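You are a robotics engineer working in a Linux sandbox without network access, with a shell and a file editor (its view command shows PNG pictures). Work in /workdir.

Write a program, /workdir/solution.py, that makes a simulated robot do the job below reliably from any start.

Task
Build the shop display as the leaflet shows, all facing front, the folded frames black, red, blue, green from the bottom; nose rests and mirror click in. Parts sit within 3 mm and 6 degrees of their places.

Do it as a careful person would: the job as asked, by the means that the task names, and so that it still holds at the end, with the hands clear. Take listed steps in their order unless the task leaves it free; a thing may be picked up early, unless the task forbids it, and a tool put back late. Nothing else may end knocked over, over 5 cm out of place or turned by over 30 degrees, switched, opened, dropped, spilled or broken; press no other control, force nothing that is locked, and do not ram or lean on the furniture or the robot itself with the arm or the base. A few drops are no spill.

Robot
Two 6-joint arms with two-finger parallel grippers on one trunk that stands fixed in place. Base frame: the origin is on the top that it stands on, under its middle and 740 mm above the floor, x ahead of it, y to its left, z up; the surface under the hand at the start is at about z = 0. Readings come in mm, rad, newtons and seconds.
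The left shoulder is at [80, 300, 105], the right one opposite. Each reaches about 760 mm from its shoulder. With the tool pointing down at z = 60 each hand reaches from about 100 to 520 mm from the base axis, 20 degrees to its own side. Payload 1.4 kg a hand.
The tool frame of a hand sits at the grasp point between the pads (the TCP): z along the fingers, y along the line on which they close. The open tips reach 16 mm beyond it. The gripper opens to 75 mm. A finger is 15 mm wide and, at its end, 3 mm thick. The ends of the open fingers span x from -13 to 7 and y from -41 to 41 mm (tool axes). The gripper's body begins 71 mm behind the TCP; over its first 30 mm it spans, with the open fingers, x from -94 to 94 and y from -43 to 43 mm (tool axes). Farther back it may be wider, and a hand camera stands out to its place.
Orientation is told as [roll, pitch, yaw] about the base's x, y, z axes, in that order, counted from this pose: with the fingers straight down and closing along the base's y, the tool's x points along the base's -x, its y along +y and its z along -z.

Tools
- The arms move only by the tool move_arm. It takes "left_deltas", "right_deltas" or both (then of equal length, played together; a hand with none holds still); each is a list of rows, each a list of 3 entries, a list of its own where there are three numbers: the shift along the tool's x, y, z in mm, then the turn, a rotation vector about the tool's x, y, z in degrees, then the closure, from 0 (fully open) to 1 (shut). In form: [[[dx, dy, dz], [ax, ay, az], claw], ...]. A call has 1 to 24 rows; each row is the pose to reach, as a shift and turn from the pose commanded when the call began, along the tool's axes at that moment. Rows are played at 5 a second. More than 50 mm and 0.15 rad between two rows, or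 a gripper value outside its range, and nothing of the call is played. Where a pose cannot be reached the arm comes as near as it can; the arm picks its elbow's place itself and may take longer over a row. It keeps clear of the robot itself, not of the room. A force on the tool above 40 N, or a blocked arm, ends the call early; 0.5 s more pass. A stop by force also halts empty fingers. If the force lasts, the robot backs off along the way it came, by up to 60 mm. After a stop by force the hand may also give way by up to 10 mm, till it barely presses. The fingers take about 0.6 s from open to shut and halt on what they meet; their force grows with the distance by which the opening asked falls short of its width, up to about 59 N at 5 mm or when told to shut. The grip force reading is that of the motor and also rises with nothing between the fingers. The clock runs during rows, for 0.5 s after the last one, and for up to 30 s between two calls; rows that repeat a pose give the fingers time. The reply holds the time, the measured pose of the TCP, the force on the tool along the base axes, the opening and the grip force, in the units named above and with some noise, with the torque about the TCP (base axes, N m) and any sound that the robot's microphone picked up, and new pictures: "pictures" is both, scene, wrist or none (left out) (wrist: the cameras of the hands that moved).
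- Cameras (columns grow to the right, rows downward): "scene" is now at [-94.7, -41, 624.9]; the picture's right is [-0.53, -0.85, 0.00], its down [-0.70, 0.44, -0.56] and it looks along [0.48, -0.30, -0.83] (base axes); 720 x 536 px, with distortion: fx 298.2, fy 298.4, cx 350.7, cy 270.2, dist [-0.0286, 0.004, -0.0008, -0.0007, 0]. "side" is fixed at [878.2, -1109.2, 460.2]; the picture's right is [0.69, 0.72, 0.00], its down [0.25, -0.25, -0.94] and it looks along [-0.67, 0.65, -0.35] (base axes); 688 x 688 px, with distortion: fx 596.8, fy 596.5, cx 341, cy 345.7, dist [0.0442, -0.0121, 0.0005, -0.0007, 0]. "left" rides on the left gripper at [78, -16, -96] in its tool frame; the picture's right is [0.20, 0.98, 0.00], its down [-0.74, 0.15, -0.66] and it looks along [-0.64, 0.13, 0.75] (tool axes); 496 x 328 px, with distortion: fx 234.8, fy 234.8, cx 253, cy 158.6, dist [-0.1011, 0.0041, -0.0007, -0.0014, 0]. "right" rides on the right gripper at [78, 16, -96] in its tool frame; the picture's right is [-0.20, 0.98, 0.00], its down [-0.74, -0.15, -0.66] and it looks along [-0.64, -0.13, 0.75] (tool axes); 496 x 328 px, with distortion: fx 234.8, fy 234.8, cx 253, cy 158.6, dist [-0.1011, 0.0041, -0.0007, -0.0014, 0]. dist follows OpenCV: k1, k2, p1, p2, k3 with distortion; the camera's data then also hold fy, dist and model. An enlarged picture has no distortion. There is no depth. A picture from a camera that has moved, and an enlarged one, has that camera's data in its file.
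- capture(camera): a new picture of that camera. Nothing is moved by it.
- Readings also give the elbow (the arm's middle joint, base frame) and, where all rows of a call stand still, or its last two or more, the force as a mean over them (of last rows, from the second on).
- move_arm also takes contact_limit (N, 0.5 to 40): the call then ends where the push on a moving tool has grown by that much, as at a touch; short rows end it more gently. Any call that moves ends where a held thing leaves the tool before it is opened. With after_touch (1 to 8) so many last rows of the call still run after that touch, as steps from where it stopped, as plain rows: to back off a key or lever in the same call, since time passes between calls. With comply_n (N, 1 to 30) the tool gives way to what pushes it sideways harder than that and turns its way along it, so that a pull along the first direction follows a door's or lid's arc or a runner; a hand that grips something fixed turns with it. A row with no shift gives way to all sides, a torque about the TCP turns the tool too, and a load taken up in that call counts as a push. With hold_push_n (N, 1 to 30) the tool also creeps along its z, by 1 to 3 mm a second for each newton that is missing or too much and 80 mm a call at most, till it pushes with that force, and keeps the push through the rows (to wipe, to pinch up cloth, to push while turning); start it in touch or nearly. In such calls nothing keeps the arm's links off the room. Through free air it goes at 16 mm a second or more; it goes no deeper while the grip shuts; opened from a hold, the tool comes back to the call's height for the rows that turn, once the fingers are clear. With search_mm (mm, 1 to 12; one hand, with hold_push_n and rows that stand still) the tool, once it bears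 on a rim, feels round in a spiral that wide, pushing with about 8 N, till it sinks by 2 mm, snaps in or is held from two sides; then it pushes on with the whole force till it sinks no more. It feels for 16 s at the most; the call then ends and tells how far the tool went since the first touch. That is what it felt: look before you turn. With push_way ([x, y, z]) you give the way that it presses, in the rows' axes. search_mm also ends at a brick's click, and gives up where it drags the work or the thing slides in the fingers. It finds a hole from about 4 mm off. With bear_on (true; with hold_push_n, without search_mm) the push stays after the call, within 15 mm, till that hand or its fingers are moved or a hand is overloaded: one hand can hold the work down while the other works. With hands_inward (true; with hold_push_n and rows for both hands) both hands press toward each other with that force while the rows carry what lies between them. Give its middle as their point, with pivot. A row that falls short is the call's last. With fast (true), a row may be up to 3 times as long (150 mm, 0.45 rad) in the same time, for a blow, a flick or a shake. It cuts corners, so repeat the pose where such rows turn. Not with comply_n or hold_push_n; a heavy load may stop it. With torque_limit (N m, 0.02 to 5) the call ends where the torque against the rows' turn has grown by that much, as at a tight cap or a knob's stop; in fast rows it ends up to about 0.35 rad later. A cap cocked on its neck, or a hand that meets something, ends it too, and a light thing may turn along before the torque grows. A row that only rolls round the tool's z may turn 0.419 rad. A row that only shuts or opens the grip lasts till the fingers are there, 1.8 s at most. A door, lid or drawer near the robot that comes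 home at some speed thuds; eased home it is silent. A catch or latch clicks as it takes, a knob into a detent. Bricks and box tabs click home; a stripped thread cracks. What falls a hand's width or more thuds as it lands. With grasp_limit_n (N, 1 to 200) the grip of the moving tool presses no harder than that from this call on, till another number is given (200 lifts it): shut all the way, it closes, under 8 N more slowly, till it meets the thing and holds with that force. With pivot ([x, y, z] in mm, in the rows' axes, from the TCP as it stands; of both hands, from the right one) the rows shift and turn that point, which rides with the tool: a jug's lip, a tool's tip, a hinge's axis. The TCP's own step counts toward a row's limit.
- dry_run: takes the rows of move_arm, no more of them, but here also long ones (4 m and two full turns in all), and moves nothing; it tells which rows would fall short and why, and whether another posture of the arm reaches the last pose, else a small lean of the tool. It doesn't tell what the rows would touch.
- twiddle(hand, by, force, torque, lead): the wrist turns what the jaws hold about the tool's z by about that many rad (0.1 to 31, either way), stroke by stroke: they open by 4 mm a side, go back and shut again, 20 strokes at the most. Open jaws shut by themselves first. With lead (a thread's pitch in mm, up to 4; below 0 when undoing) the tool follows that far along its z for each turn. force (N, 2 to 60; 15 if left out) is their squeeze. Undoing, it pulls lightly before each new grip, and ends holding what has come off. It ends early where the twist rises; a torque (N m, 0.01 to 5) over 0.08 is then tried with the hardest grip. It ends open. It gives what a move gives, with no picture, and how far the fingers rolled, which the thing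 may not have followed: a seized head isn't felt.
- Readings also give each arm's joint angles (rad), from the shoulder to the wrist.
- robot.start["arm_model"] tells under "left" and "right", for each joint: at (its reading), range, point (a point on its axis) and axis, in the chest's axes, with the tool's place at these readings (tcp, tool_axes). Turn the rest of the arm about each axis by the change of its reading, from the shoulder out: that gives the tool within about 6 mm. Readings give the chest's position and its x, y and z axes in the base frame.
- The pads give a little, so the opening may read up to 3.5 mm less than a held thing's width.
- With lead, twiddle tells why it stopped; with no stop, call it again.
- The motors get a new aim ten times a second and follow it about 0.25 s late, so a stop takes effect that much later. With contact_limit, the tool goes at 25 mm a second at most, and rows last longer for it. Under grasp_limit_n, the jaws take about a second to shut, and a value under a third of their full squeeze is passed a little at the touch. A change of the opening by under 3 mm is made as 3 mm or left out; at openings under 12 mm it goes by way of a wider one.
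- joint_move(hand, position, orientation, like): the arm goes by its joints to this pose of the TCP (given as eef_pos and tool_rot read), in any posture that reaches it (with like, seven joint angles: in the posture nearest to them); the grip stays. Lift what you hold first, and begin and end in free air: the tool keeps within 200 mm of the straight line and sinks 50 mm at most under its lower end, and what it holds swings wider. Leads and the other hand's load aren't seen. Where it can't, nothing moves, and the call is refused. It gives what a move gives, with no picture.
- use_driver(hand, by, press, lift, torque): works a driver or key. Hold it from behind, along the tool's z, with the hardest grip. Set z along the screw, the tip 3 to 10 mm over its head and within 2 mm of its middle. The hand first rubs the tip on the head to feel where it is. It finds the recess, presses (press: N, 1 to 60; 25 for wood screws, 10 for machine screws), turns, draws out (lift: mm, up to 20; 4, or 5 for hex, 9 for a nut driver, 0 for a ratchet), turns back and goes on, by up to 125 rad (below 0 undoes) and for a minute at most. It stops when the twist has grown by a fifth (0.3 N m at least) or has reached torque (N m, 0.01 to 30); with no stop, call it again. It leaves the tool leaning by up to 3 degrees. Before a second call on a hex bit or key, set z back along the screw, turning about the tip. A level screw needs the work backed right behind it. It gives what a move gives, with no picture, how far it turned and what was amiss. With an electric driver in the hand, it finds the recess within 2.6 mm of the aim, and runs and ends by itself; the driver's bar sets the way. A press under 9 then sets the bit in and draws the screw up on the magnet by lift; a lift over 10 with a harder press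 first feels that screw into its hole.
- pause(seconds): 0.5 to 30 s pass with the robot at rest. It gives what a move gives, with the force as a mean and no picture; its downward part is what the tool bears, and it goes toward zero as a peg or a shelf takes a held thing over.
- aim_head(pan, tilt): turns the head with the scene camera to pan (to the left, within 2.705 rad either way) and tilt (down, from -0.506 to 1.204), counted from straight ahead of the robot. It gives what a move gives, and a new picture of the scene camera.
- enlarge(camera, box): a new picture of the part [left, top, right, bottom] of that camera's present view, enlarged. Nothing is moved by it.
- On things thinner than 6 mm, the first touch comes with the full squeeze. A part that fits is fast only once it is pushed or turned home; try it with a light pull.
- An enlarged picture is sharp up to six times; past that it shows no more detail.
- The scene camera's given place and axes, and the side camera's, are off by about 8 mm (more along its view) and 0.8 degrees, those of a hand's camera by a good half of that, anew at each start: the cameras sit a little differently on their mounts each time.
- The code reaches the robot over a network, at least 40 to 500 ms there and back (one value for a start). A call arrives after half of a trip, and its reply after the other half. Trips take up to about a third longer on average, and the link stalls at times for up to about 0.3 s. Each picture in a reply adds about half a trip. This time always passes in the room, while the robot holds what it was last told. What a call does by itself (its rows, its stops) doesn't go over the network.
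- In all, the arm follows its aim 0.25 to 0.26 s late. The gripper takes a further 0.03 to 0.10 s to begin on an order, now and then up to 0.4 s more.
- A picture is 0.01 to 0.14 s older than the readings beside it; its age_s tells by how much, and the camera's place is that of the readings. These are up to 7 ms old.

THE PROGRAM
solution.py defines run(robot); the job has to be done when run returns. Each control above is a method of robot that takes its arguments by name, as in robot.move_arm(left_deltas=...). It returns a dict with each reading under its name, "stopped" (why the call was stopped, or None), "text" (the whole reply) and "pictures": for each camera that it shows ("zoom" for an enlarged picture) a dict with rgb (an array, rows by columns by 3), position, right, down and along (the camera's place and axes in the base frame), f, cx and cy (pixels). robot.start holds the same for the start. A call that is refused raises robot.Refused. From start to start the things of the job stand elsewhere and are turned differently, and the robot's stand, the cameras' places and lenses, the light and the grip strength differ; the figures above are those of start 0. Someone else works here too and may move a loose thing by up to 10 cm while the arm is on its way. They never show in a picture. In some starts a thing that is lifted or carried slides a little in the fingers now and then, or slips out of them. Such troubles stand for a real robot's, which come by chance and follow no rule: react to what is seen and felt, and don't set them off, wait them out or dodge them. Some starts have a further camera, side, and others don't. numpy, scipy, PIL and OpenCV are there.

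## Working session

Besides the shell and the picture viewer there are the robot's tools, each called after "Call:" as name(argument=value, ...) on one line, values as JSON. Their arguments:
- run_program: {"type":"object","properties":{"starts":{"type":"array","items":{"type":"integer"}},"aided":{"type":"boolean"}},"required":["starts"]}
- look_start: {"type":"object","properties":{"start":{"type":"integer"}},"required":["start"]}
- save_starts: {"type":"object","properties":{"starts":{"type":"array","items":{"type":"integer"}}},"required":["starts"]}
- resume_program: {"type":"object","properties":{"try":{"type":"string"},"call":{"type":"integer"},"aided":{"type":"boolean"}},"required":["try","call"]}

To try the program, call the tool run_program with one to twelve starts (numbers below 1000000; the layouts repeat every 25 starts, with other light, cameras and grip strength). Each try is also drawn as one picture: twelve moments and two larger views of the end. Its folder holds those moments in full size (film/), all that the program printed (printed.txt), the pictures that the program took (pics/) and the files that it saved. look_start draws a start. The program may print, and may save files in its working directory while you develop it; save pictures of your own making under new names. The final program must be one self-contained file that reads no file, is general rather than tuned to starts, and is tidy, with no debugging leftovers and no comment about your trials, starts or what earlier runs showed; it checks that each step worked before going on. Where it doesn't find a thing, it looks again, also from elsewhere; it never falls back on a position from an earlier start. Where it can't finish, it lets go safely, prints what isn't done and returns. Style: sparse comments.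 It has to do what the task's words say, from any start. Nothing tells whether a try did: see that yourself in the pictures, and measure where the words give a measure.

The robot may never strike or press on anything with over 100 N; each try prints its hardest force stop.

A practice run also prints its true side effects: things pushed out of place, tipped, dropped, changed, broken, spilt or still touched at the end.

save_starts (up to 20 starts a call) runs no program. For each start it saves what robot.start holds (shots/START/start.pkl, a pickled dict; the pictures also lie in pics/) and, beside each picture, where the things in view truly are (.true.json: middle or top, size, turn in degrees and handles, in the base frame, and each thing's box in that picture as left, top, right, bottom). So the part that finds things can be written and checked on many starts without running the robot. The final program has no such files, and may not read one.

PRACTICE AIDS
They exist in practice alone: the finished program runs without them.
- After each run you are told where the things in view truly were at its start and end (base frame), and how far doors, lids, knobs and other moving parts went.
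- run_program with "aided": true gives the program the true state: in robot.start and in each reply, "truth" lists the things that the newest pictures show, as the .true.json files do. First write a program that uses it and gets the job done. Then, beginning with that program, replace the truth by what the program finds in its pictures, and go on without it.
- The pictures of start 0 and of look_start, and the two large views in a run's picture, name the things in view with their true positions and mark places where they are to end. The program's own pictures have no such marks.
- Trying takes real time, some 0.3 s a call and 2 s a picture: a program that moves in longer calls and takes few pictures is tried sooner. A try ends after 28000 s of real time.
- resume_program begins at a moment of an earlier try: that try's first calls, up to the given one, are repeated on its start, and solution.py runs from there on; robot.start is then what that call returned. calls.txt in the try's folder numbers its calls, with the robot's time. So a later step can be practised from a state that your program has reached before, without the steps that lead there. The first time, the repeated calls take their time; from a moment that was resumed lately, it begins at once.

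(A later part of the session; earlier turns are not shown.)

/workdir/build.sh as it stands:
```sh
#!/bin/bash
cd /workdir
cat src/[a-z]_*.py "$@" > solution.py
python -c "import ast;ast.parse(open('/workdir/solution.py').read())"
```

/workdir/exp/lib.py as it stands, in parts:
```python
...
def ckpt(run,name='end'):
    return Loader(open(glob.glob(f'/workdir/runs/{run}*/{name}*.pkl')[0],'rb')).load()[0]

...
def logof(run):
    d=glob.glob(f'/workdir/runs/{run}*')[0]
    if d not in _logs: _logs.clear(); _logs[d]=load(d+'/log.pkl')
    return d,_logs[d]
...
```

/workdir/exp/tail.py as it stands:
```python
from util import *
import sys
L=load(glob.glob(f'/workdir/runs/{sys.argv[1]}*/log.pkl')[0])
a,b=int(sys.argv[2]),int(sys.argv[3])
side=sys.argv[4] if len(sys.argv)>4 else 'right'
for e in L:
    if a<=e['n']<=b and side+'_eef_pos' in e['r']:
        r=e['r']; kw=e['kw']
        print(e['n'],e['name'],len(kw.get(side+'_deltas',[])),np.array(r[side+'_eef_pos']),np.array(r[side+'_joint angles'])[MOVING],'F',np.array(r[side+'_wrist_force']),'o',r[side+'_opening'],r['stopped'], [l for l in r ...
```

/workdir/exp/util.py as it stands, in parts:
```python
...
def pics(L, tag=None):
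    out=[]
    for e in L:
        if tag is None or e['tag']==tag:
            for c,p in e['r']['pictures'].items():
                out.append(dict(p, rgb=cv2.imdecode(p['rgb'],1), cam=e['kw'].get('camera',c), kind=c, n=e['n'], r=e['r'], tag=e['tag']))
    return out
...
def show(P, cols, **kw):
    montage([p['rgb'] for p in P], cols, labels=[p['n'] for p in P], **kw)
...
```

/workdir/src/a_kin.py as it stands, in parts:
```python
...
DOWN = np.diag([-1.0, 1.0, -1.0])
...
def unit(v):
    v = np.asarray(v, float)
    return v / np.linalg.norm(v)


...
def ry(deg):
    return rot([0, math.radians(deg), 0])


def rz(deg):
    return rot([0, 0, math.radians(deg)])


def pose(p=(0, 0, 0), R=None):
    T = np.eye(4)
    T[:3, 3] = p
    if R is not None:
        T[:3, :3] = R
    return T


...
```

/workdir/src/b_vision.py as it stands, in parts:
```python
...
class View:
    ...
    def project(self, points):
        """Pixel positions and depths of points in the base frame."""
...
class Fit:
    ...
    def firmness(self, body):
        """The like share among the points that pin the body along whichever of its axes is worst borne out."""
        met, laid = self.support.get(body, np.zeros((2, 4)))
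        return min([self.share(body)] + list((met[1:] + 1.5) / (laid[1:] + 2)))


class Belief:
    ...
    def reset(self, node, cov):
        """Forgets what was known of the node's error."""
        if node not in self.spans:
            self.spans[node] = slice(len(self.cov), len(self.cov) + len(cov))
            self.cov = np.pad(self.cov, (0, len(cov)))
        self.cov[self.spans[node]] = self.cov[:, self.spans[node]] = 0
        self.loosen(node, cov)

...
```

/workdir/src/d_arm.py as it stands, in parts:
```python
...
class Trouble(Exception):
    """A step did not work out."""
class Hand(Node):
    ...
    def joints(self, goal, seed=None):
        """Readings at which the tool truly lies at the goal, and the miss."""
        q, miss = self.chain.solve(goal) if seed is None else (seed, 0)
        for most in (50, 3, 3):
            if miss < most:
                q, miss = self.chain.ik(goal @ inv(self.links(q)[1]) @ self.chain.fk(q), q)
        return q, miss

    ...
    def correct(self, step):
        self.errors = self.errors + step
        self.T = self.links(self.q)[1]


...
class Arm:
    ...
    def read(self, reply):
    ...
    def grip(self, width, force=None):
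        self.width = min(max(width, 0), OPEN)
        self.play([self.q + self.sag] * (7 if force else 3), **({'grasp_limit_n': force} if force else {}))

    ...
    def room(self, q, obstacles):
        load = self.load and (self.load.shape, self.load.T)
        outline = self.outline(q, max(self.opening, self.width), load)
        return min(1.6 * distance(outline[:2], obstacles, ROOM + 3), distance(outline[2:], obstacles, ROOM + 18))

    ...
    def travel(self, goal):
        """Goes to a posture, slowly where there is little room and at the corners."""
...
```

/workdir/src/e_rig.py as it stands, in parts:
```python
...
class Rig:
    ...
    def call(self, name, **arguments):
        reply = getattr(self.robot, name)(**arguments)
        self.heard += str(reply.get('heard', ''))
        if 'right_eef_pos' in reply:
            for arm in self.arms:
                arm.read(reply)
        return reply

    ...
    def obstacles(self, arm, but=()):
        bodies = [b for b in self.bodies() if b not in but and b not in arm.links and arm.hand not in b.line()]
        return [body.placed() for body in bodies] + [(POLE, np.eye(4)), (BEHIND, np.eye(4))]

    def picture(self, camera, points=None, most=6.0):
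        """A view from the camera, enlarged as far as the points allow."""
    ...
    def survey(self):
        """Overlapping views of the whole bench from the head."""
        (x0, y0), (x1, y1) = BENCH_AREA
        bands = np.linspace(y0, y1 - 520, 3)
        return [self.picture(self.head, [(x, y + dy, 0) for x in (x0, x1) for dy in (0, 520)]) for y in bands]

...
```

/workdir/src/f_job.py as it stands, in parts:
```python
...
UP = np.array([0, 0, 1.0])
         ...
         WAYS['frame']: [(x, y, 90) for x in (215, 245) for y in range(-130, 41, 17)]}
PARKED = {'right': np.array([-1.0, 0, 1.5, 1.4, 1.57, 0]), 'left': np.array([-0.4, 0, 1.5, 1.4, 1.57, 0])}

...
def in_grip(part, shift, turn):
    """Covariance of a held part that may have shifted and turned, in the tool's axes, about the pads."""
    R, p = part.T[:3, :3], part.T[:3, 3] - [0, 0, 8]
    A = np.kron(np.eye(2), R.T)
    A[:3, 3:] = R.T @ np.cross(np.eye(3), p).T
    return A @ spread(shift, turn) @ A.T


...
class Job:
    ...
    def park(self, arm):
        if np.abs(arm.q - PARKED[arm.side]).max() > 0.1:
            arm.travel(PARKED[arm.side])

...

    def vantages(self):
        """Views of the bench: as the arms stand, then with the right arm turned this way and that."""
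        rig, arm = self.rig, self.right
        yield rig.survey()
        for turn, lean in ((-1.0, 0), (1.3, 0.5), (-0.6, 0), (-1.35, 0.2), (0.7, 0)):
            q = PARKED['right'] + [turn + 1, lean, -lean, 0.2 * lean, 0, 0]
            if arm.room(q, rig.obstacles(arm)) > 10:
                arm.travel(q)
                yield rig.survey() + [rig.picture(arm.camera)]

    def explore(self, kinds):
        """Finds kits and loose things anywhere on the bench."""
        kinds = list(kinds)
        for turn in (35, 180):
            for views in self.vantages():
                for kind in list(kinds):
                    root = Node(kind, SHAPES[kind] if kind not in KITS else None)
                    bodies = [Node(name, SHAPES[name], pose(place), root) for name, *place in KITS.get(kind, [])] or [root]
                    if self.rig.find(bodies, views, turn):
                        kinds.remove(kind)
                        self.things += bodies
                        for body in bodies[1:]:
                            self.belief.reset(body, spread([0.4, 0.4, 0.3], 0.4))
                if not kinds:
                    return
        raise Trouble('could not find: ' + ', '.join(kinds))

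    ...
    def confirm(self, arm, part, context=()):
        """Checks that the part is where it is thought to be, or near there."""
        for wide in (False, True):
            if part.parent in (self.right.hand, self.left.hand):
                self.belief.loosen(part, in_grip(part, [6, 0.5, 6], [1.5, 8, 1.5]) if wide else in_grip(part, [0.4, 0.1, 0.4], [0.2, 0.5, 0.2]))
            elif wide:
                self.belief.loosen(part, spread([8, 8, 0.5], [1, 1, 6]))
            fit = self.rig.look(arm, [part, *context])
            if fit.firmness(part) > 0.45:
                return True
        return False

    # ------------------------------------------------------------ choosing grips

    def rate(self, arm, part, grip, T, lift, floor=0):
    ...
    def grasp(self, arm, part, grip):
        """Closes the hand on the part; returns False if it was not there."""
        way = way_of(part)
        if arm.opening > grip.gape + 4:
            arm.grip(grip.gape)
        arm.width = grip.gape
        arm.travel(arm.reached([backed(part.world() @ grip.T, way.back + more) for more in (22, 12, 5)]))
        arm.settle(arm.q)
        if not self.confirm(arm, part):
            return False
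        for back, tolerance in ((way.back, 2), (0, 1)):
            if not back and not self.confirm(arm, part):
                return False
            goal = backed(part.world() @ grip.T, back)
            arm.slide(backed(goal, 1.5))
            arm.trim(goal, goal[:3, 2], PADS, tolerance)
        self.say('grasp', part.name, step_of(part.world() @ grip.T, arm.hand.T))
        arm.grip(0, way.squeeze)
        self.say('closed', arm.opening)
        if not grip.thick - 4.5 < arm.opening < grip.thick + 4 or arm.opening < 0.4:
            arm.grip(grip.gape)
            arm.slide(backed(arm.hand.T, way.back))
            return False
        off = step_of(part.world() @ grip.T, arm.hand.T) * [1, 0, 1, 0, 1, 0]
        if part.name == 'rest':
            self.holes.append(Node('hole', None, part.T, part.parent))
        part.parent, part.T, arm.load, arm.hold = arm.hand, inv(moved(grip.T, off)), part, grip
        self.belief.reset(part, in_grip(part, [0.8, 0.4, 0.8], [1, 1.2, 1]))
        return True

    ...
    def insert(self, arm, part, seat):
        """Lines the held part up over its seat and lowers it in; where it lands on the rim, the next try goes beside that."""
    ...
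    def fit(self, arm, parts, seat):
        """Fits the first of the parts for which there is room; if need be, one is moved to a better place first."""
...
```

```bash
cd /workdir && python - <<'E'
import re
s=open('src/f_job.py').read()
a=s.index('    def vantages(self):'); b=s.index('    def explore(self, kinds):')
s=s[:a]+'''    def overlook(self, place):
        """Views of a place on the bench, with the right hand's camera brought over it if there is room."""
        rig, arm = self.rig, self.right
        away = unit((place - arm.chain.point[0]) * [1, 1, 0])
        R = rz(0.9 * math.degrees(math.atan2(away[1], away[0])) - 20 * (away[1] < -0.6)) @ ry(-10) @ DOWN
        for height in (150, 200, 250):
            q = arm.hand.joints(pose(place - 0.6 * height * away + UP * height, R))[0]
            if arm.room(q, rig.obstacles(arm)) > 15:
                arm.travel(q)
                rig.call('pause', seconds=0.5)
                return [rig.picture(arm.camera, place + 130 * np.vstack([np.eye(3), -np.eye(3)])[[0, 1, 3, 4]])]
        return []

    def vantages(self, first=()):
        """Views of the bench: as the arms stand, then with the right arm here and there."""
        yield self.rig.survey()
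        self.park(self.left)
        for place in [*first, *LOOKOUTS]:
            yield self.overlook(np.r_[place[:2], 0]) + self.rig.survey()

'''+s[b:]
s=s.replace("PARKED = {","LOOKOUTS = [(300, -680), (380, -20), (210, -690), (380, -660), (300, -320), (220, -60)]\nPARKED = {")
open('src/f_job.py','w').write(s)
E
cd exp && cat > w2.py <<'E'
from lib import *
job=ckpt('014','ckpt_11'); rig=job.rig; arm=job.right
v=rig.wide[arm.camera]
def tr(q):
    arm.hand.q=q; arm.hand.correct(0)
arm.travel=tr; rig.call=lambda *a,**k:None
def pic(c,P):
    print('   ',arm.q,arm.hand.T[:3,3].round(),v.project(P)[0].round().tolist())
rig.picture=pic
for p in LOOKOUTS: print(p); job.overlook(np.r_[p,0.])
E
python w2.py
```

```text
(300, -680)
    [-0.99  0.35  1.29  1.32  1.66  0.28] [ 252. -604.  150.] [[375.0, 114.0], [308.0, -15.0], [169.0, 99.0], [263.0, 169.0]]
(380, -20)
    [0.74 0.25 1.43 1.29 1.6  0.11] [312. -79. 150.] [[228.0, 168.0], [345.0, 139.0], [333.0, 7.0], [158.0, 71.0]]
(210, -690)
    [-1.18  0.22  1.46  1.28  1.66  0.26] [ 178. -606.  150.] [[381.0, 100.0], [279.0, -16.0], [173.0, 114.0], [276.0, 169.0]]
(380, -660)
    [-0.82  0.5   1.08  1.39  1.66  0.3 ] [ 320. -593.  150.] [[368.0, 124.0], [330.0, -11.0], [169.0, 84.0], [252.0, 168.0]]
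(300, -320)
    [-0.07 -0.58  1.92  1.54  1.59  0.02] [ 181. -310.  198.] [[276.0, 142.0], [350.0, 68.0], [227.0, -4.0], [177.0, 111.0]]
(220, -60)
    [ 1.   -0.28  1.94  1.29  1.6   0.13] [ 170. -135.  150.] [[212.0, 162.0], [331.0, 151.0], [358.0, 26.0], [169.0, 46.0]]
```

```bash
cd /workdir && python - <<'E'
s=open('src/f_job.py').read()
s=s.replace("R = rz(0.9 * math.degrees(math.atan2(away[1], away[0])) - 20 * (away[1] < -0.6)) @ ry(-10) @ DOWN","R = rz(math.degrees(math.atan2(away[1], away[0]))) @ ry(-10) @ DOWN")
open('src/f_job.py','w').write(s)
E
echo '{"stop": 99, "from": "/workdir/runs/014_start0/ckpt_11_call443.pkl"}' > dev.json; ./build.sh exp/dev.py
```

```text
(no output)
```

Call:
resume_program(try="014_start0", call=443)

```text
start 0: the program ran to its end; ended at 896 s after 79 calls; force stops 0; side effects: cd plate is still touched; picture: runs/015_start0/film.png
truly, at the start (base frame, mm): display plinth middle [316.0, -324.0, 10.0], turned 90.0 degrees; stepped side panel middle [283.0, -558.0, 91.0], turned 90.0 degrees; stepped side panel middle [283.0, -502.0, 91.0], turned 90.0 degrees; display shelf middle [400.0, -73.0, 6.0], turned 90.0 degrees; new square frame middle [275.0, -717.0, 21.0], turned 95.0 degrees; display shelf middle [336.0, -60.0, 6.0], turned 90.0 degrees; new oval frame middle [434.0, -629.0, 20.0], turned 92.0 degrees; display shelf middle [274.0, -72.0, 6.0], turned 89.0 degrees; new round frame middle [227.0, -694.0, 23.0], turned 79.0 degrees; display shelf middle [193.0, -58.0, 6.0], turned 88.0 degrees; new square frame middle [362.0, -717.0, 21.0], turned 94.0 degrees; header board middle [115.0, -65.0, 38.0], turned 90.0 degrees; name plate middle [115.0, -685.0, 21.0], turned 90.0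 degrees; nose rest middle [205.0, 95.0, 20.0], turned 90.0 degrees; nose rest middle [270.0, 95.0, 20.0], turned 90.0 degrees; nose rest middle [335.0, 95.0, 20.0], turned 90.0 degrees
truly, at the end (base frame, mm): display plinth middle [316.0, -324.0, 10.0], turned 90.0 degrees; stepped side panel middle [304.0, -422.0, 95.0], turned 90.0 degrees; stepped side panel middle [305.0, -256.0, 95.0], turned 90.0 degrees; display shelf middle [410.0, -340.0, 42.0], turned 90.0 degrees; new square frame middle [275.0, -717.0, 21.0], turned 95.0 degrees; display shelf middle [352.0, -339.0, 72.0], turned 90.0 degrees; new oval frame middle [434.0, -629.0, 20.0], turned 92.0 degrees; display shelf middle [294.0, -339.0, 102.0], turned 90.0 degrees; new round frame middle [227.0, -694.0, 23.0], turned 79.0 degrees; display shelf middle [236.0, -339.0, 132.0], turned 90.0 degrees; new square frame middle [362.0, -717.0, 21.0], turned 94.0 degrees; header board middle [115.0, -65.0, 38.0], turned 90.0 degrees; name plate middle [115.0, -686.0, 41.0], turned 90.0 degrees; nose rest middle [306.0, -339.0, 108.0], turned 89.0 degrees; nose rest middle [364.0, -339.0, 78.0], turned 89.0 degrees; nose rest middle [232.0, -337.0, 138.0], turned 88.0 degrees
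failed
```

```bash
cd /workdir && cat runs/015_start0/say.txt; ls runs/015_start0
```

```text
443 == 11 frames
495 == 12 plate
495 plan plate 7.00 [ 108.76 -686.17    2.91]
503   look 0.5s plate :80/182 plate:78/42 black:79/198 blue:86/130
508   look 0.5s plate :94/181 plate:59/42 black:75/186 blue:81/148
512 grasp plate [1.1 -0.3 0.2 | -0.1 0.2 0.1]
513 closed 3.10
518   look 1.1s plate :93/136 black:79/190 blue:81/155 plate:30/116
522   look 1.1s plate :92/138 black:79/191 blue:82/155 plate:23/116
522 Traceback (most recent call last):
  File "solution.py", line 1899, in run
    getattr(job, step[0])(*step[1:])
    ~~~~~~~~~~~~~~~~~~~~~^^^^^^^^^^^
  File "solution.py", line 1758, in plate
    self.fit(self.right, self.loose('plate'), self.seat(SEATS['plate']))
    ~~~~~~~~^^^^^^^^^^^^^^^^^^^^^^^^^^^^^^^^^^^^^^^^^^^^^^^^^^^^^^^^^^^^
  File "solution.py", line 1715, in fit
    self.pick(arm, part, self.choose(arm, part, part.world(), seat.world())[1])
    ~~~~~~~~~^^^^^^^^^^^^^^^^^^^^^^^^^^^^^^^^^^^^^^^^^^^^^^^^^^^^^^^^^^^^^^^^^^
  File "solution.py", line 1611, in pick
    raise Trouble(f'the {part.name} did not come along')
<run_path>.Trouble: the plate did not come along

calls.txt
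ckpt_11_call443.pkl
ckpt_12_call495.pkl
end.pkl
film
film.png
log.pkl
look_0503.jpg
look_0508.jpg
look_0518.jpg
look_0522.jpg
pics
printed.txt
say.txt
solution.py
state_0503.pkl
state_0508.pkl
state_0518.pkl
state_0522.pkl
```

```bash
cd /workdir && python - <<'E'
import cv2,numpy as np
ims=[cv2.imread(f'runs/015_start0/look_{n:04d}.jpg') for n in (503,508,518)]
w=max(i.shape[1] for i in ims)
cv2.imwrite('tmp/m.png',np.vstack([cv2.copyMakeBorder(i,0,0,0,w-i.shape[1],0) for i in ims]))
E
```

```text
(no output)
```

View /workdir/tmp/m.png

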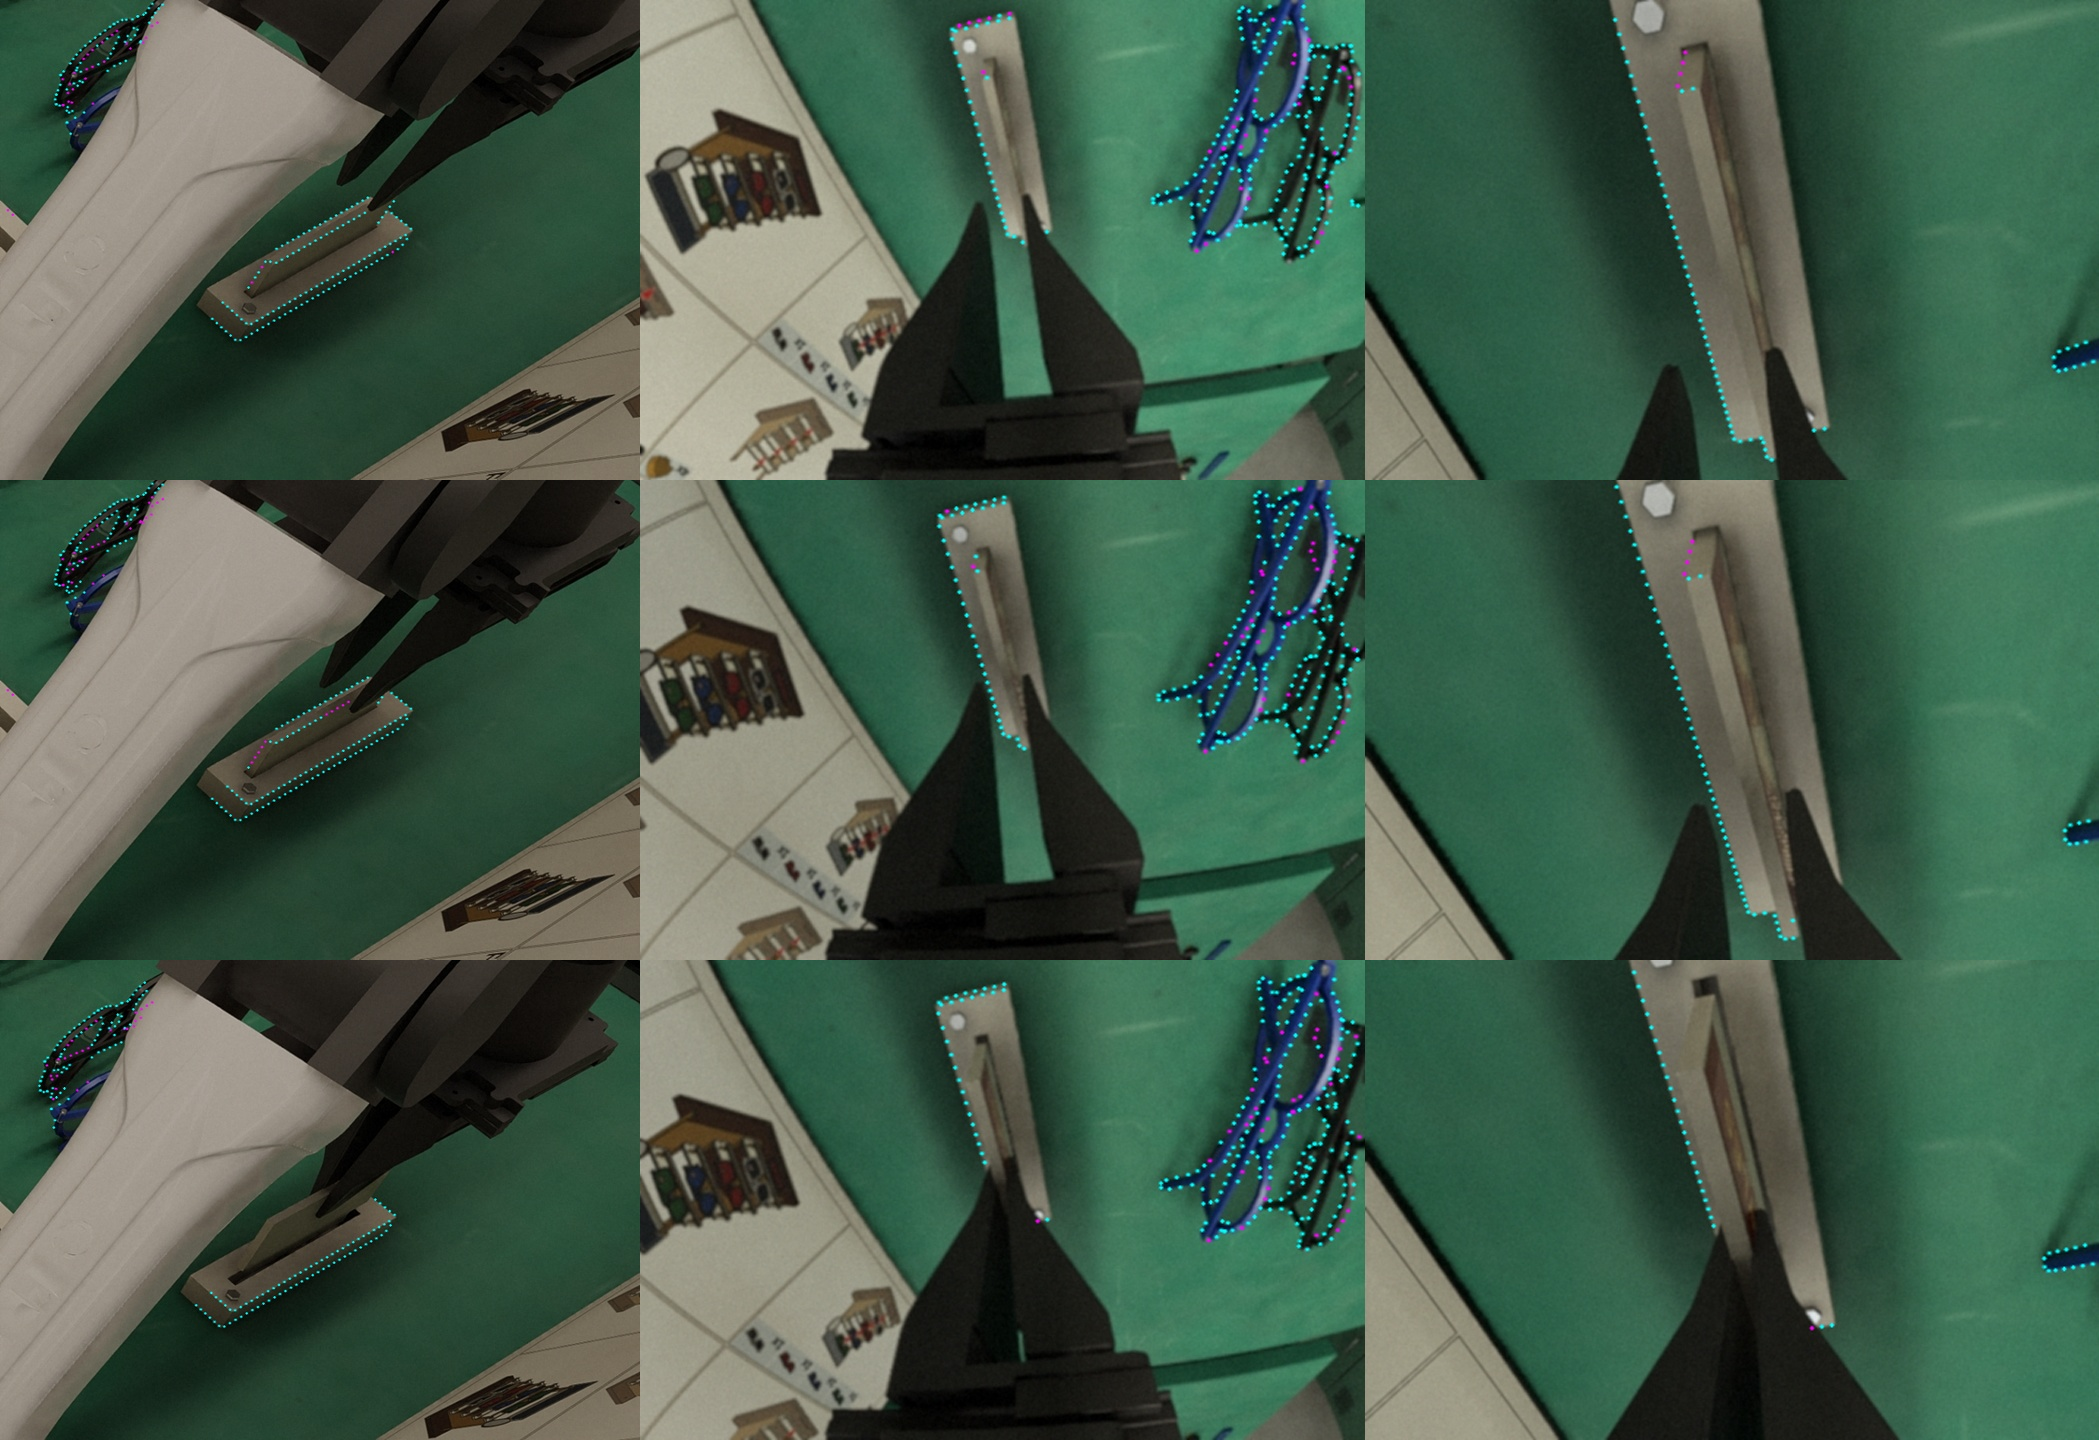

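```bash
cd /workdir && sed -n 440,500p runs/015_start0/calls.txt | cut -c1-150 | awk '{print $1,$2,$3,$4,$5,$6}' | tr '\n' ';' | cut -c1-3000; python - <<'E'
import sys; sys.path.insert(0,'exp')
from lib import *
d,L=logof('015')
P=[p for p in pics(L) if p['n']<=495 and p['cam']=='right']
print([p['n'] for p in P]); show(P[:12],4)
E
```

```text
440 802.8 s pause  ;441 803.0 s enlarge  ;442 803.4 s capture  ;443 803.7 s enlarge  ;444 804.1 s enlarge  ;445 804.5 s enlarge  ;446 804.8 s enlarge  ;447 806.7 s enlarge  ;448 807.1 s enlarge  ;449 807.6 s enlarge  ;450 808.0 s enlarge  ;451 808.5 s enlarge  ;452 809.0 s enlarge  ;453 811.0 s enlarge  ;454 811.4 s enlarge  ;455 811.9 s enlarge  ;456 812.3 s enlarge  ;457 812.8 s enlarge  ;458 813.3 s enlarge  ;459 815.3 s enlarge  ;460 815.8 s enlarge  ;461 816.2 s enlarge  ;462 816.7 s enlarge  ;463 817.2 s enlarge  ;464 817.6 s enlarge  ;465 819.5 s enlarge  ;466 820.0 s enlarge  ;467 820.4 s enlarge  ;468 820.8 s enlarge  ;469 821.3 s enlarge  ;470 821.8 s enlarge  ;471 826.5 s move_arm  ;472 827.7 s pause  ;473 827.9 s enlarge  ;474 828.3 s enlarge  ;475 828.6 s enlarge  ;476 829.0 s enlarge  ;477 831.1 s enlarge  ;478 831.6 s enlarge  ;479 833.9 s enlarge  ;480 836.2 s enlarge  ;481 836.6 s enlarge  ;482 839.0 s enlarge  ;483 839.4 s enlarge  ;484 839.9 s enlarge  ;485 840.4 s enlarge  ;486 840.8 s enlarge  ;487 841.3 s enlarge  ;488 845.2 s move_arm  ;489 848.5 s move_arm  ;490 849.8 s pause  ;491 850.0 s enlarge  ;492 850.4 s enlarge  ;493 850.8 s enlarge  ;494 851.1 s enlarge  ;495 853.2 s enlarge  ;496 855.0 s move_arm  ;497 859.2 s move_arm  ;498 863.2 s move_arm  ;499 866.7 s move_arm  ;500 868.0 s pause  ;
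[473, 478, 480, 481, 482, 484, 485, 486, 487, 491]
```

View /workdir/tmp/m.png

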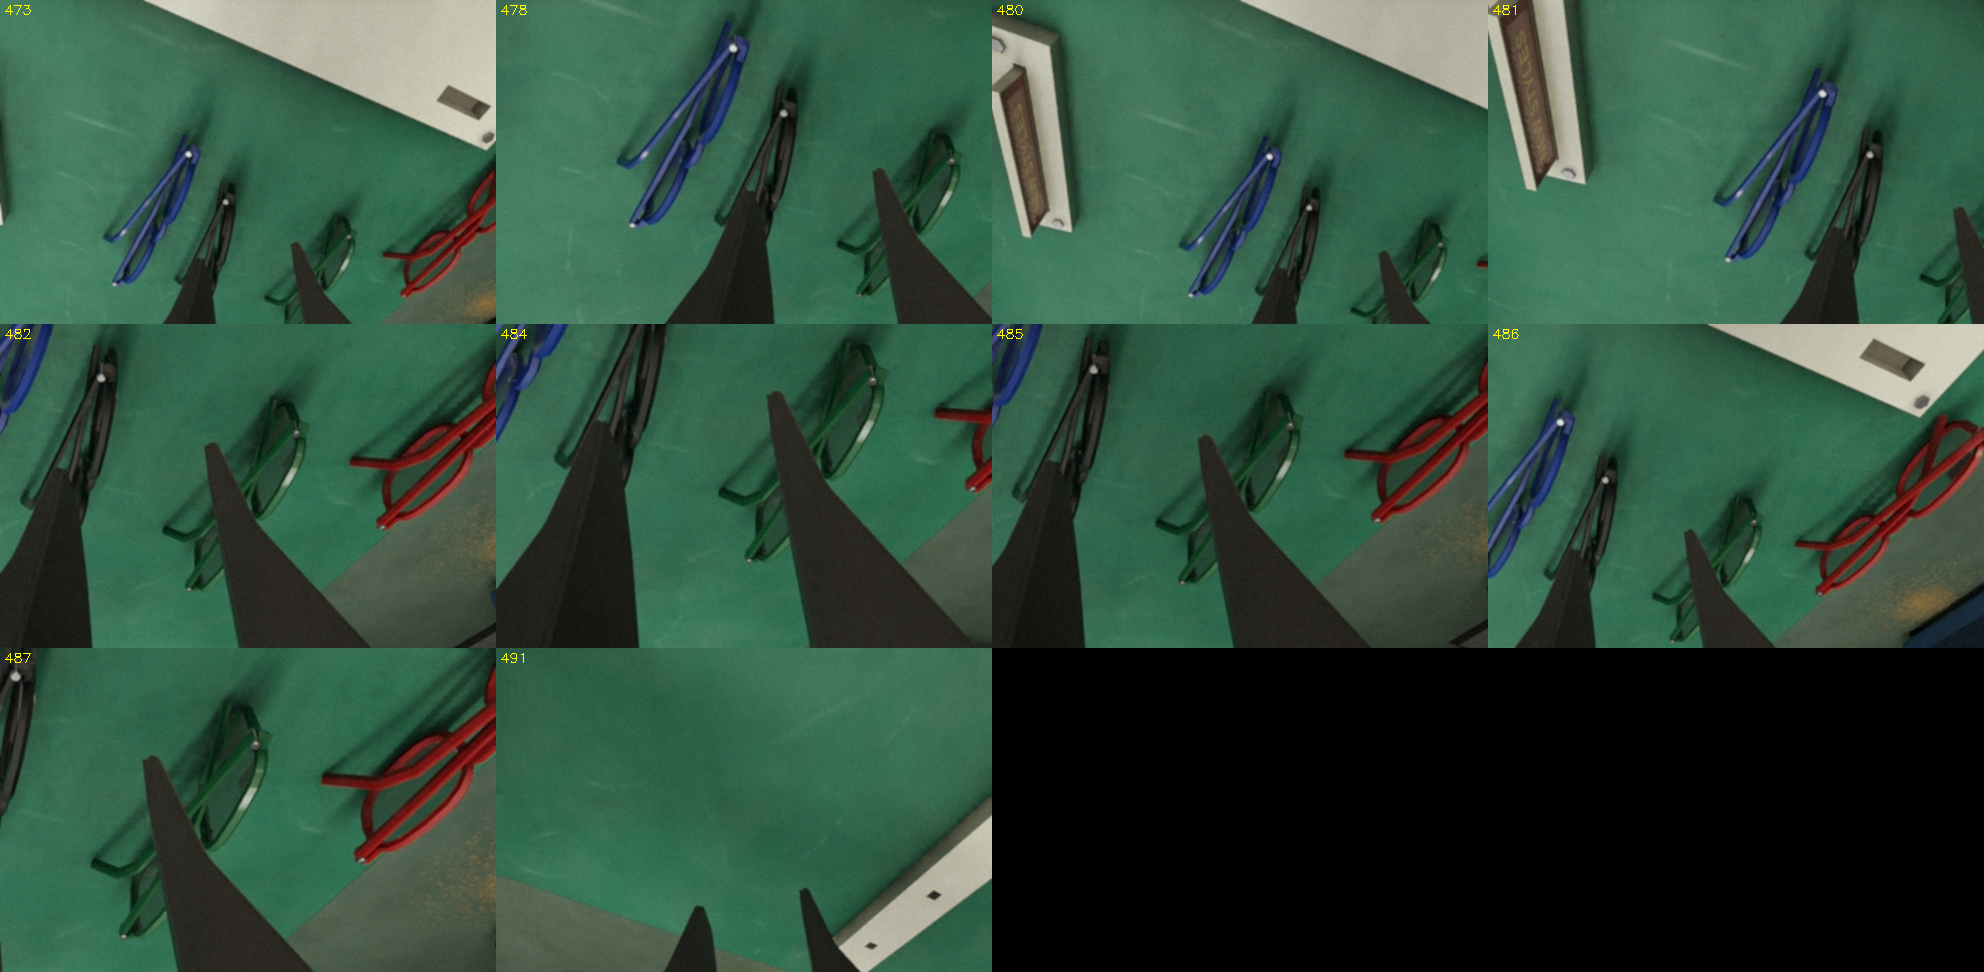

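```bash
cd /workdir && python - <<'E'
s=open('src/f_job.py').read()
s=s.replace("place - 0.6 * height * away","place - 0.36 * height * away")
s=s.replace("""            if fit.firmness(part) > 0.45:
                return True
        return False
""","""            if fit.firmness(part) > 0.45:
                return True
        if part.parent in (self.right.hand, self.left.hand):
            self.belief.reset(part, in_grip(part, [1.5, 0.3, 1.5], [0.5, 2, 0.5]))
        return False
""")
s=s.replace("""        if not self.confirm(arm, part):
            raise Trouble(f'the {part.name} did not come along')
""","""        if not self.confirm(arm, part) and arm.opening < 0.5 * grip.thick:
            raise Trouble(f'the {part.name} did not come along')
""")
open('src/f_job.py','w').write(s)
E
echo '{"stop": 99, "from": "/workdir/runs/015_start0/ckpt_12_call495.pkl"}' > dev.json; ./build.sh exp/dev.py
```

```text
(no output)
```

Call:
resume_program(try="015_start0", call=495)

```text
start 0: the program ran to its end; ended at 1236 s after 203 calls; force stops 0; side effects: cd mirror is still touched; picture: runs/016_start0/film.png
truly, at the start (base frame, mm): display plinth middle [316.0, -324.0, 10.0], turned 90.0 degrees; stepped side panel middle [283.0, -558.0, 91.0], turned 90.0 degrees; stepped side panel middle [283.0, -502.0, 91.0], turned 90.0 degrees; display shelf middle [400.0, -73.0, 6.0], turned 90.0 degrees; new square frame middle [275.0, -717.0, 21.0], turned 95.0 degrees; display shelf middle [336.0, -60.0, 6.0], turned 90.0 degrees; new oval frame middle [434.0, -629.0, 20.0], turned 92.0 degrees; display shelf middle [274.0, -72.0, 6.0], turned 89.0 degrees; new round frame middle [227.0, -694.0, 23.0], turned 79.0 degrees; display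 shelf middle [193.0, -58.0, 6.0], turned 88.0 degrees; new square frame middle [362.0, -717.0, 21.0], turned 94.0 degrees; header board middle [115.0, -65.0, 38.0], turned 90.0 degrees; name plate middle [115.0, -685.0, 21.0], turned 90.0 degrees; nose rest middle [205.0, 95.0, 20.0], turned 90.0 degrees; nose rest middle [270.0, 95.0, 20.0], turned 90.0 degrees; nose rest middle [335.0, 95.0, 20.0], turned 90.0 degrees
truly, at the end (base frame, mm): display plinth middle [316.0, -324.0, 10.0], turned 90.0 degrees; stepped side panel middle [304.0, -422.0, 95.0], turned 90.0 degrees; stepped side panel middle [305.0, -256.0, 95.0], turned 90.0 degrees; display shelf middle [410.0, -340.0, 42.0], turned 90.0 degrees; new square frame middle [275.0, -717.0, 21.0], turned 95.0 degrees; display shelf middle [352.0, -339.0, 72.0], turned 90.0 degrees; new oval frame middle [434.0, -629.0, 20.0], turned 92.0 degrees; display shelf middle [294.0, -339.0, 102.0], turned 90.0 degrees; new round frame middle [227.0, -694.0, 23.0], turned 79.0 degrees; display shelf middle [236.0, -339.0, 132.0], turned 90.0 degrees; new square frame middle [240.0, -132.0, 21.0], turned -179.0 degrees; header board middle [189.0, -339.0, 194.0], turned 90.0 degrees; name plate middle [448.0, -341.0, 25.0], turned 90.0 degrees; nose rest middle [306.0, -339.0, 108.0], turned 89.0 degrees; nose rest middle [364.0, -339.0, 78.0], turned 89.0 degrees; nose rest middle [236.0, -338.0, 138.0], turned 88.0 degrees
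failed
```

```bash
cd /workdir && cut -c1-220 runs/016_start0/say.txt
```

```text
495 == 12 plate
495 plan plate 7.00 [ 108.76 -686.17    2.91]
503   look 0.6s plate :83/183 plate:82/43 black:81/200 blue:87/127
508   look 0.5s plate :94/178 plate:60/43 black:75/184 blue:82/148
510 grasp plate [0.4 -0.7 -0.6 | 0.2 -0.0 0.3]
511 closed 2.90
516   look 1.0s plate :90/137 black:79/190 blue:80/155 plate:33/120
520   look 1.1s plate :91/138 black:77/190 blue:83/155 plate:26/120
520 held [0.0 -0.7 -0.9 | -0.0 -0.0 0.0]
527   look 2.9s rest:89/24 rest:92/23 rest:92/60 plinth:93/160 panel:79/145 panel:65/78 shelf:78/607 shelf:84/149 shelf:90/230 shelf:89/473 plate:73/91 rest:0/23
535   look 2.8s rest:89/23 rest:83/22 rest:95/56 plinth:72/208 panel:80/156 panel:61/77 shelf:79/627 shelf:93/122 shelf:81/236 shelf:91/411 plate:73/91 rest:0/23
536 hover 0 [0. 0.] [0.2 -0.2 0.6 | 0.5 0.3 -0.0] [0.31 0.31 0.29]
537 dipped [-0.34  0.3  -2.03] [-0.9 -0.7  0.3]
538 lowered [-0.1 -0.2 -0.2 | -0.0 0.1 0.1] [ 1.7 -1.1  0.6]
545   look 3.0s rest:89/24 rest:92/19 rest:94/50 plinth:62/238 panel:86/190 panel:72/63 shelf:82/566 shelf:89/168 shelf:89/238 shelf:95/380 plate:75/114 rest:0/23
545 seated plate [0.2 -0.3 -0.8 | -0.0 -0.4 0.0] 0.75 
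545 == 13 stage 0
545 later black 7.00
545 == 14 stage 1
545 later red 4.71
545 == 15 stage 2
545 later blue 7.00
545 == 16 stage 3
545 later green 3.77
545 relay 6.82 [ 245. -130.    0.] 90.00
551   look 0.9s rack:72/38 panel:95/38 black:83/354 red:84/367 blue:85/240 plate :87/38 green:49/160
557   look 0.9s rack:94/32 panel:95/39 black:78/352 red:81/325 blue:84/242 plate :85/30 green:49/165
559 grasp green [0.1 0.3 -0.6 | -0.6 0.2 -0.1]
560 closed 14.70
565   look 0.9s rack:94/31 panel:95/32 black:78/355 red:80/320 blue:84/245 plate :86/26 green:77/111
565 held [-0.4 -1.2 -1.2 | -0.1 -0.2 -2.0]
572   look 2.1s plinth:74/204 panel:54/61 header:91/128 green:83/148 strip:85/102 shelf:28/42
579   look 2.1s plinth:72/191 panel:54/39 header:82/14 header:91/180 green:84/147 strip:84/98 shelf:29/27
580 hover 0 [0. 0.] [-0.6 0.8 -0.5 | 0.3 -0.0 -0.2] [2.48 2.73 0.5 ]
581 dipped [-1.37  0.04 -3.96] [-0.2 -1.1 -1.2]
582 lowered [-1.3 -1.0 -0.6 | 0.1 0.1 -0.4] [0.  2.1 1.5]
589   look 1.9s plinth:77/192 panel:51/51 header:85/22 header:89/204 green:60/212 strip:84/95 shelf:19/28
589 seated green [-0.0 -0.1 -0.1 | 0.6 -1.0 -0.2] 0.61 
589 == 17 header
594   look 0.3s strip:89/93 header:68/236 header:91/202 mirror:72/30 plinth:75/12 green:82/66
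599   look 0.3s strip:89/90 header:64/224 header:93/154 mirror:74/24 plinth:78/12 green:81/76
609 grasp header [0.2 0.3 -7.0 | -0.4 0.2 -1.3]
610 closed 3.10
614   look 0.3s strip:96/113 header:70/229 header:75/234 green:72/78
614 held [1.3 3.6 -12.2 | 0.4 -0.1 -0.1]
622   look 0.2s strip:39/73 header:57/284 panel:43/23 shelf:58/11
628   look 0.2s strip:91/72 header:43/277 panel:38/25 shelf:64/12
631   look 0.2s strip:91/72 header:79/279 panel:38/25 shelf:64/12
633 grasp header [0.7 0.6 -0.3 | 0.2 -0.1 -0.5]
634 closed 2.90
644   look 1.9s rack:95/37 panel:80/80 panel:94/53 shelf:88/18 shelf:97/152 shelf:85/68 shelf:95/56 header:84/148 rest:0/11
649   look 0.9s rack:95/35 panel:88/77 panel:88/56 shelf:84/13 shelf:97/162 shelf:85/58 shelf:94/49 header:85/169
656 hover 0 [0. 0.] [0.3 -0.7 -0.1 | -0.2 0.4 0.6] [0.55 0.45 0.7 ]
658 dipped [-1.52  0.19 -4.64] [-1.2  2.5 -1.5]
659 lowered [1.1 -1.0 1.2 | -0.2 -0.2 0.0] [ 1.7 -4.5  1.9]
665   look 2.0s rest:88/25 rack:79/43 panel:76/82 panel:90/83 shelf:93/27 shelf:90/63 shelf:92/81 shelf:95/56 header:89/147 rest:0/12
665 seated header [0.3 -0.5 0.3 | 0.0 -0.6 0.1] 0.89 
665 == 18 mirror
665 plan mirror 7.00 [149.43  94.37  13.57]
671   look 0.2s strip:92/292 mirror:58/134 header:82/61 green:82/16
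685   look 0.2s strip:90/255 mirror:58/125 header:92/43 green:79/18
696 grasp mirror [1.1 10.5 -29.0 | -3.4 70.8 -0.5]
697 closed 0.00
698 Traceback (most recent call last):
  File "solution.py", line 1901, in run
    getattr(job, step[0])(*step[1:])
    ~~~~~~~~~~~~~~~~~~~~~^^^^^^^^^^^
  File "solution.py", line 1791, in mirror
    self.fit(self.left, self.loose('mirror'), self.seat(SEATS['mirror']))
    ~~~~~~~~^^^^^^^^^^^^^^^^^^^^^^^^^^^^^^^^^^^^^^^^^^^^^^^^^^^^^^^^^^^^^
  File "solution.py", line 1717, in fit
    self.pick(arm, part, self.choose(arm, part, part.world(), seat.world())[1])
    ~~~~~~~~~^^^^^^^^^^^^^^^^^^^^^^^^^^^^^^^^^^^^^^^^^^^^^^^^^^^^^^^^^^^^^^^^^^
  File "solution.py", line 1609, in pick
    if not self.grasp(arm, part, grip):
           ~~~~~~~~~~^^^^^^^^^^^^^^^^^
  File "solution.py", line 1588, in grasp
    arm.slide(backed(arm.hand.T, way.back))
    ~~~~~~~~~^^^^^^^^^^^^^^^^^^^^^^^^^^^^^^
  File "solution.py", line 964, in slide
    path = self.straight(goal, step)
  File "solution.py", line 1026, in straight
    raise Trouble(f'the {self.side} arm cannot follow a line')
<run_path>.Trouble: the left arm cannot follow a line
```

```bash
cd /workdir/exp && python tail.py 016 590 614; echo; python tail.py 016 666 698 left
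```

```text
590 move_arm 21 [ 117.4 -143.   118.2] [ 1.2  -0.58  2.26  1.12  1.47 -0.31] F [ 1.1  0.9 -0.1] o 21.8 None []
591 move_arm 14 [ 117.6 -143.5  118.6] [ 1.2  -0.58  2.26  1.12  1.47 -0.31] F [0.6 0.6 0.5] o 21.8 None []
592 pause 0 [ 117.6 -143.5  118.6] [ 1.2  -0.58  2.26  1.12  1.47 -0.31] F [ 1.2  0.4 -0.1] o 21.8 None []
595 move_arm 10 [ 115.1 -133.4   97.5] [ 1.23 -0.54  2.32  1.02  1.47 -0.28] F [ 1.3 -0.2  0.8] o 21.8 None []
596 move_arm 8 [ 116.8 -133.9   94.6] [ 1.22 -0.52  2.32  1.02  1.47 -0.3 ] F [-0.5 -0.1  0.4] o 21.8 None []
597 pause 0 [ 116.9 -133.9   94.6] [ 1.22 -0.52  2.32  1.02  1.47 -0.3 ] F [-1.2 -1.  -0.3] o 21.8 None []
600 move_arm 10 [ 116.  -126.9   80. ] [ 1.24 -0.51  2.38  0.94  1.48 -0.27] F [ 1.4 -0.3  1.2] o 21.8 None []
601 move_arm 8 [ 116.3 -126.5   79.8] [ 1.24 -0.51  2.38  0.93  1.48 -0.27] F [-0.1  1.1  0.9] o 21.8 None []
602 move_arm 8 [ 116.5 -126.2   78.7] [ 1.24 -0.51  2.38  0.93  1.48 -0.27] F [0.2 0.8 1.5] o 21.8 None []
603 move_arm 8 [ 115.8 -127.2   78.8] [ 1.24 -0.51  2.38  0.93  1.48 -0.27] F [-0.2  1.2  1.2] o 21.8 None []
604 move_arm 8 [ 116.1 -127.    78.9] [ 1.24 -0.51  2.38  0.93  1.48 -0.27] F [0.8 0.3 1.6] o 21.8 None []
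605 move_arm 8 [ 116.1 -127.    79.1] [ 1.24 -0.51  2.38  0.93  1.48 -0.28] F [0.9 0.8 2.3] o 21.8 None []
606 move_arm 8 [ 116.  -127.4   78.8] [ 1.24 -0.51  2.38  0.93  1.48 -0.28] F [0.8 1.9 3.2] o 21.8 None []
607 move_arm 8 [ 116.5 -128.3   78.8] [ 1.24 -0.52  2.39  0.94  1.48 -0.29] F [0.4 2.1 1.4] o 21.8 None []
608 move_arm 8 [ 117.1 -126.7   80.3] [ 1.24 -0.52  2.38  0.93  1.48 -0.28] F [0.1 1.8 2. ] o 21.8 None []
609 move_arm 8 [ 116.1 -127.9   79. ] [ 1.23 -0.52  2.39  0.94  1.47 -0.3 ] F [-0.6  1.8  1.5] o 21.8 None []
610 move_arm 7 [ 116.8 -128.3   87.9] [ 1.23 -0.52  2.35  0.97  1.47 -0.3 ] F [-1.2  0.  -3.7] o 3.1 None []
611 move_arm 11 [ 117.4 -131.4  121.7] [ 1.23 -0.52  2.21  1.11  1.47 -0.32] F [-0.8 -0.8 -3.6] o 2.9 None []
612 pause 0 [ 117.5 -131.3  121.8] [ 1.23 -0.52  2.21  1.11  1.47 -0.32] F [-0.1 -0.1 -2.5] o 2.9 None []

666 move_arm 19 [114.7 140.9 382.2] [ 0.89 -0.95  1.76  1.    1.07 -0.63] F [ 0.2 -0.3  0.8] o 30.0 None []
667 move_arm 19 [150.7 174.6 149. ] [ 0.15 -0.8   2.36  1.36  0.63 -1.28] F [0.2 0.2 2.4] o 30.0 None []
668 move_arm 15 [156.2 191.  161.3] [ 0.03 -0.75  2.27  1.51  0.65 -1.43] F [-1.3 -0.9 -2. ] o 30.0 None []
669 pause 0 [152.9 192.3 160.8] [ 0.02 -0.75  2.27  1.53  0.65 -1.45] F [-1.1  0.  -1.2] o 30.0 None []
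672 move_arm 15 [152.8 193.7 159.7] [ 0.03 -0.75  2.27  1.53  0.67 -1.45] F [ 0.1 -0.3 -2. ] o 30.0 None []
673 move_arm 14 [149.3 168.4 147.4] [ 0.24 -0.83  2.37  1.27  0.66 -1.13] F [0.5 2.2 2.6] o 30.0 None []
674 move_arm 10 [148.7 176.2 142.2] [ 0.13 -0.76  2.37  1.4   0.61 -1.36] F [-1.6 -1.9 -0.5] o 30.0 None []
675 move_arm 9 [147.7 177.1 151.3] [ 0.01 -0.72  2.36  1.52  0.53 -1.55] F [-1.1 -0.8 -0.9] o 30.0 None []
676 move_arm 8 [147.6 176.9 151.6] [ 0.01 -0.72  2.36  1.52  0.53 -1.55] F [-1.2 -1.5 -0.5] o 30.0 None []
677 move_arm 8 [151.3 176.4 157.6] [ 0.02 -0.72  2.33  1.52  0.52 -1.55] F [ 0.4 -1.   1.9] o 30.0 None []
678 move_arm 8 [151.1 176.8 157.4] [ 0.02 -0.72  2.33  1.52  0.53 -1.53] F [ 0.1 -0.7  1.9] o 30.0 None []
679 move_arm 8 [151.4 175.7 158. ] [ 0.04 -0.73  2.33  1.5   0.53 -1.49] F [ 0.1 -0.8  0.6] o 30.0 None []
680 move_arm 8 [150.3 175.7 156.5] [ 0.05 -0.72  2.33  1.5   0.54 -1.5 ] F [-1.7 -1.8  1. ] o 30.0 None []
681 move_arm 8 [150.8 175.9 155.5] [ 0.07 -0.7   2.32  1.5   0.56 -1.5 ] F [ 0.4 -1.1  0.9] o 30.0 None []
682 move_arm 8 [150.4 175.9 155.1] [ 0.08 -0.69  2.32  1.5   0.56 -1.51] F [0.4 0.1 1.1] o 30.0 None []
683 pause 0 [150.3 175.7 155. ] [ 0.08 -0.69  2.32  1.5   0.56 -1.5 ] F [0.5 1.2 1. ] o 30.0 None []
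686 move_arm 17 [160.1 182.4 152. ] [ 0.56 -0.69  2.2   1.29  1.08 -0.95] F [1.4 0.9 1.6] o 30.0 None []
687 move_arm 17 [156.1 158.6 118.2] [ 0.71 -0.72  2.36  1.07  1.12 -0.76] F [1.5 1.3 1.8] o 30.0 None []
688 move_arm 9 [149.8 156.9 124.7] [ 0.8  -0.56  2.24  1.19  1.17 -0.81] F [-0.4 -1.6  0.8] o 30.0 None []
689 move_arm 9 [148.9 154.6 123.6] [ 0.9  -0.42  2.15  1.26  1.26 -0.78] F [-0.1 -1.2  1.8] o 30.0 None []
690 move_arm 9 [156.1 148.2 124.9] [ 0.98 -0.28  2.05  1.31  1.38 -0.69] F [ 2.9 -1.8  3.5] o 29.8 None []
691 move_arm 9 [157.9 147.  122.9] [ 1.06 -0.14  1.97  1.38  1.49 -0.58] F [ 2.5 -2.2  4.7] o 29.8 None []
692 move_arm 9 [156.4 138.6 131.6] [ 1.13 -0.03  1.86  1.47  1.57 -0.45] F [1.  3.2 0.3] o 29.8 None []
693 move_arm 10 [157.6 139.6 132.6] [ 1.16  0.03  1.83  1.51  1.62 -0.38] F [1.3 2.  1.6] o 29.8 None []
694 move_arm 9 [157.8 140.7 133.5] [ 1.16  0.03  1.83  1.51  1.64 -0.36] F [1.8 1.8 0.4] o 29.8 None []
695 move_arm 8 [157.9 140.7 133.6] [ 1.16  0.03  1.83  1.51  1.64 -0.36] F [1.7 0.5 1.6] o 29.8 None []
696 move_arm 8 [158.  140.7 133.6] [ 1.16  0.03  1.83  1.51  1.64 -0.36] F [0.  0.8 1.4] o 29.8 None []
697 move_arm 9 [157.3 143.  134.1] [ 1.16  0.03  1.83  1.52  1.64 -0.36] F [ 0.1  0.3 -0.3] o 0.0 None []
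698 move_arm 3 [159.9 144.8 133.5] [ 1.16  0.03  1.84  1.52  1.66 -0.36] F [ 3.  -1.6  3.2] o 29.8 None []
```

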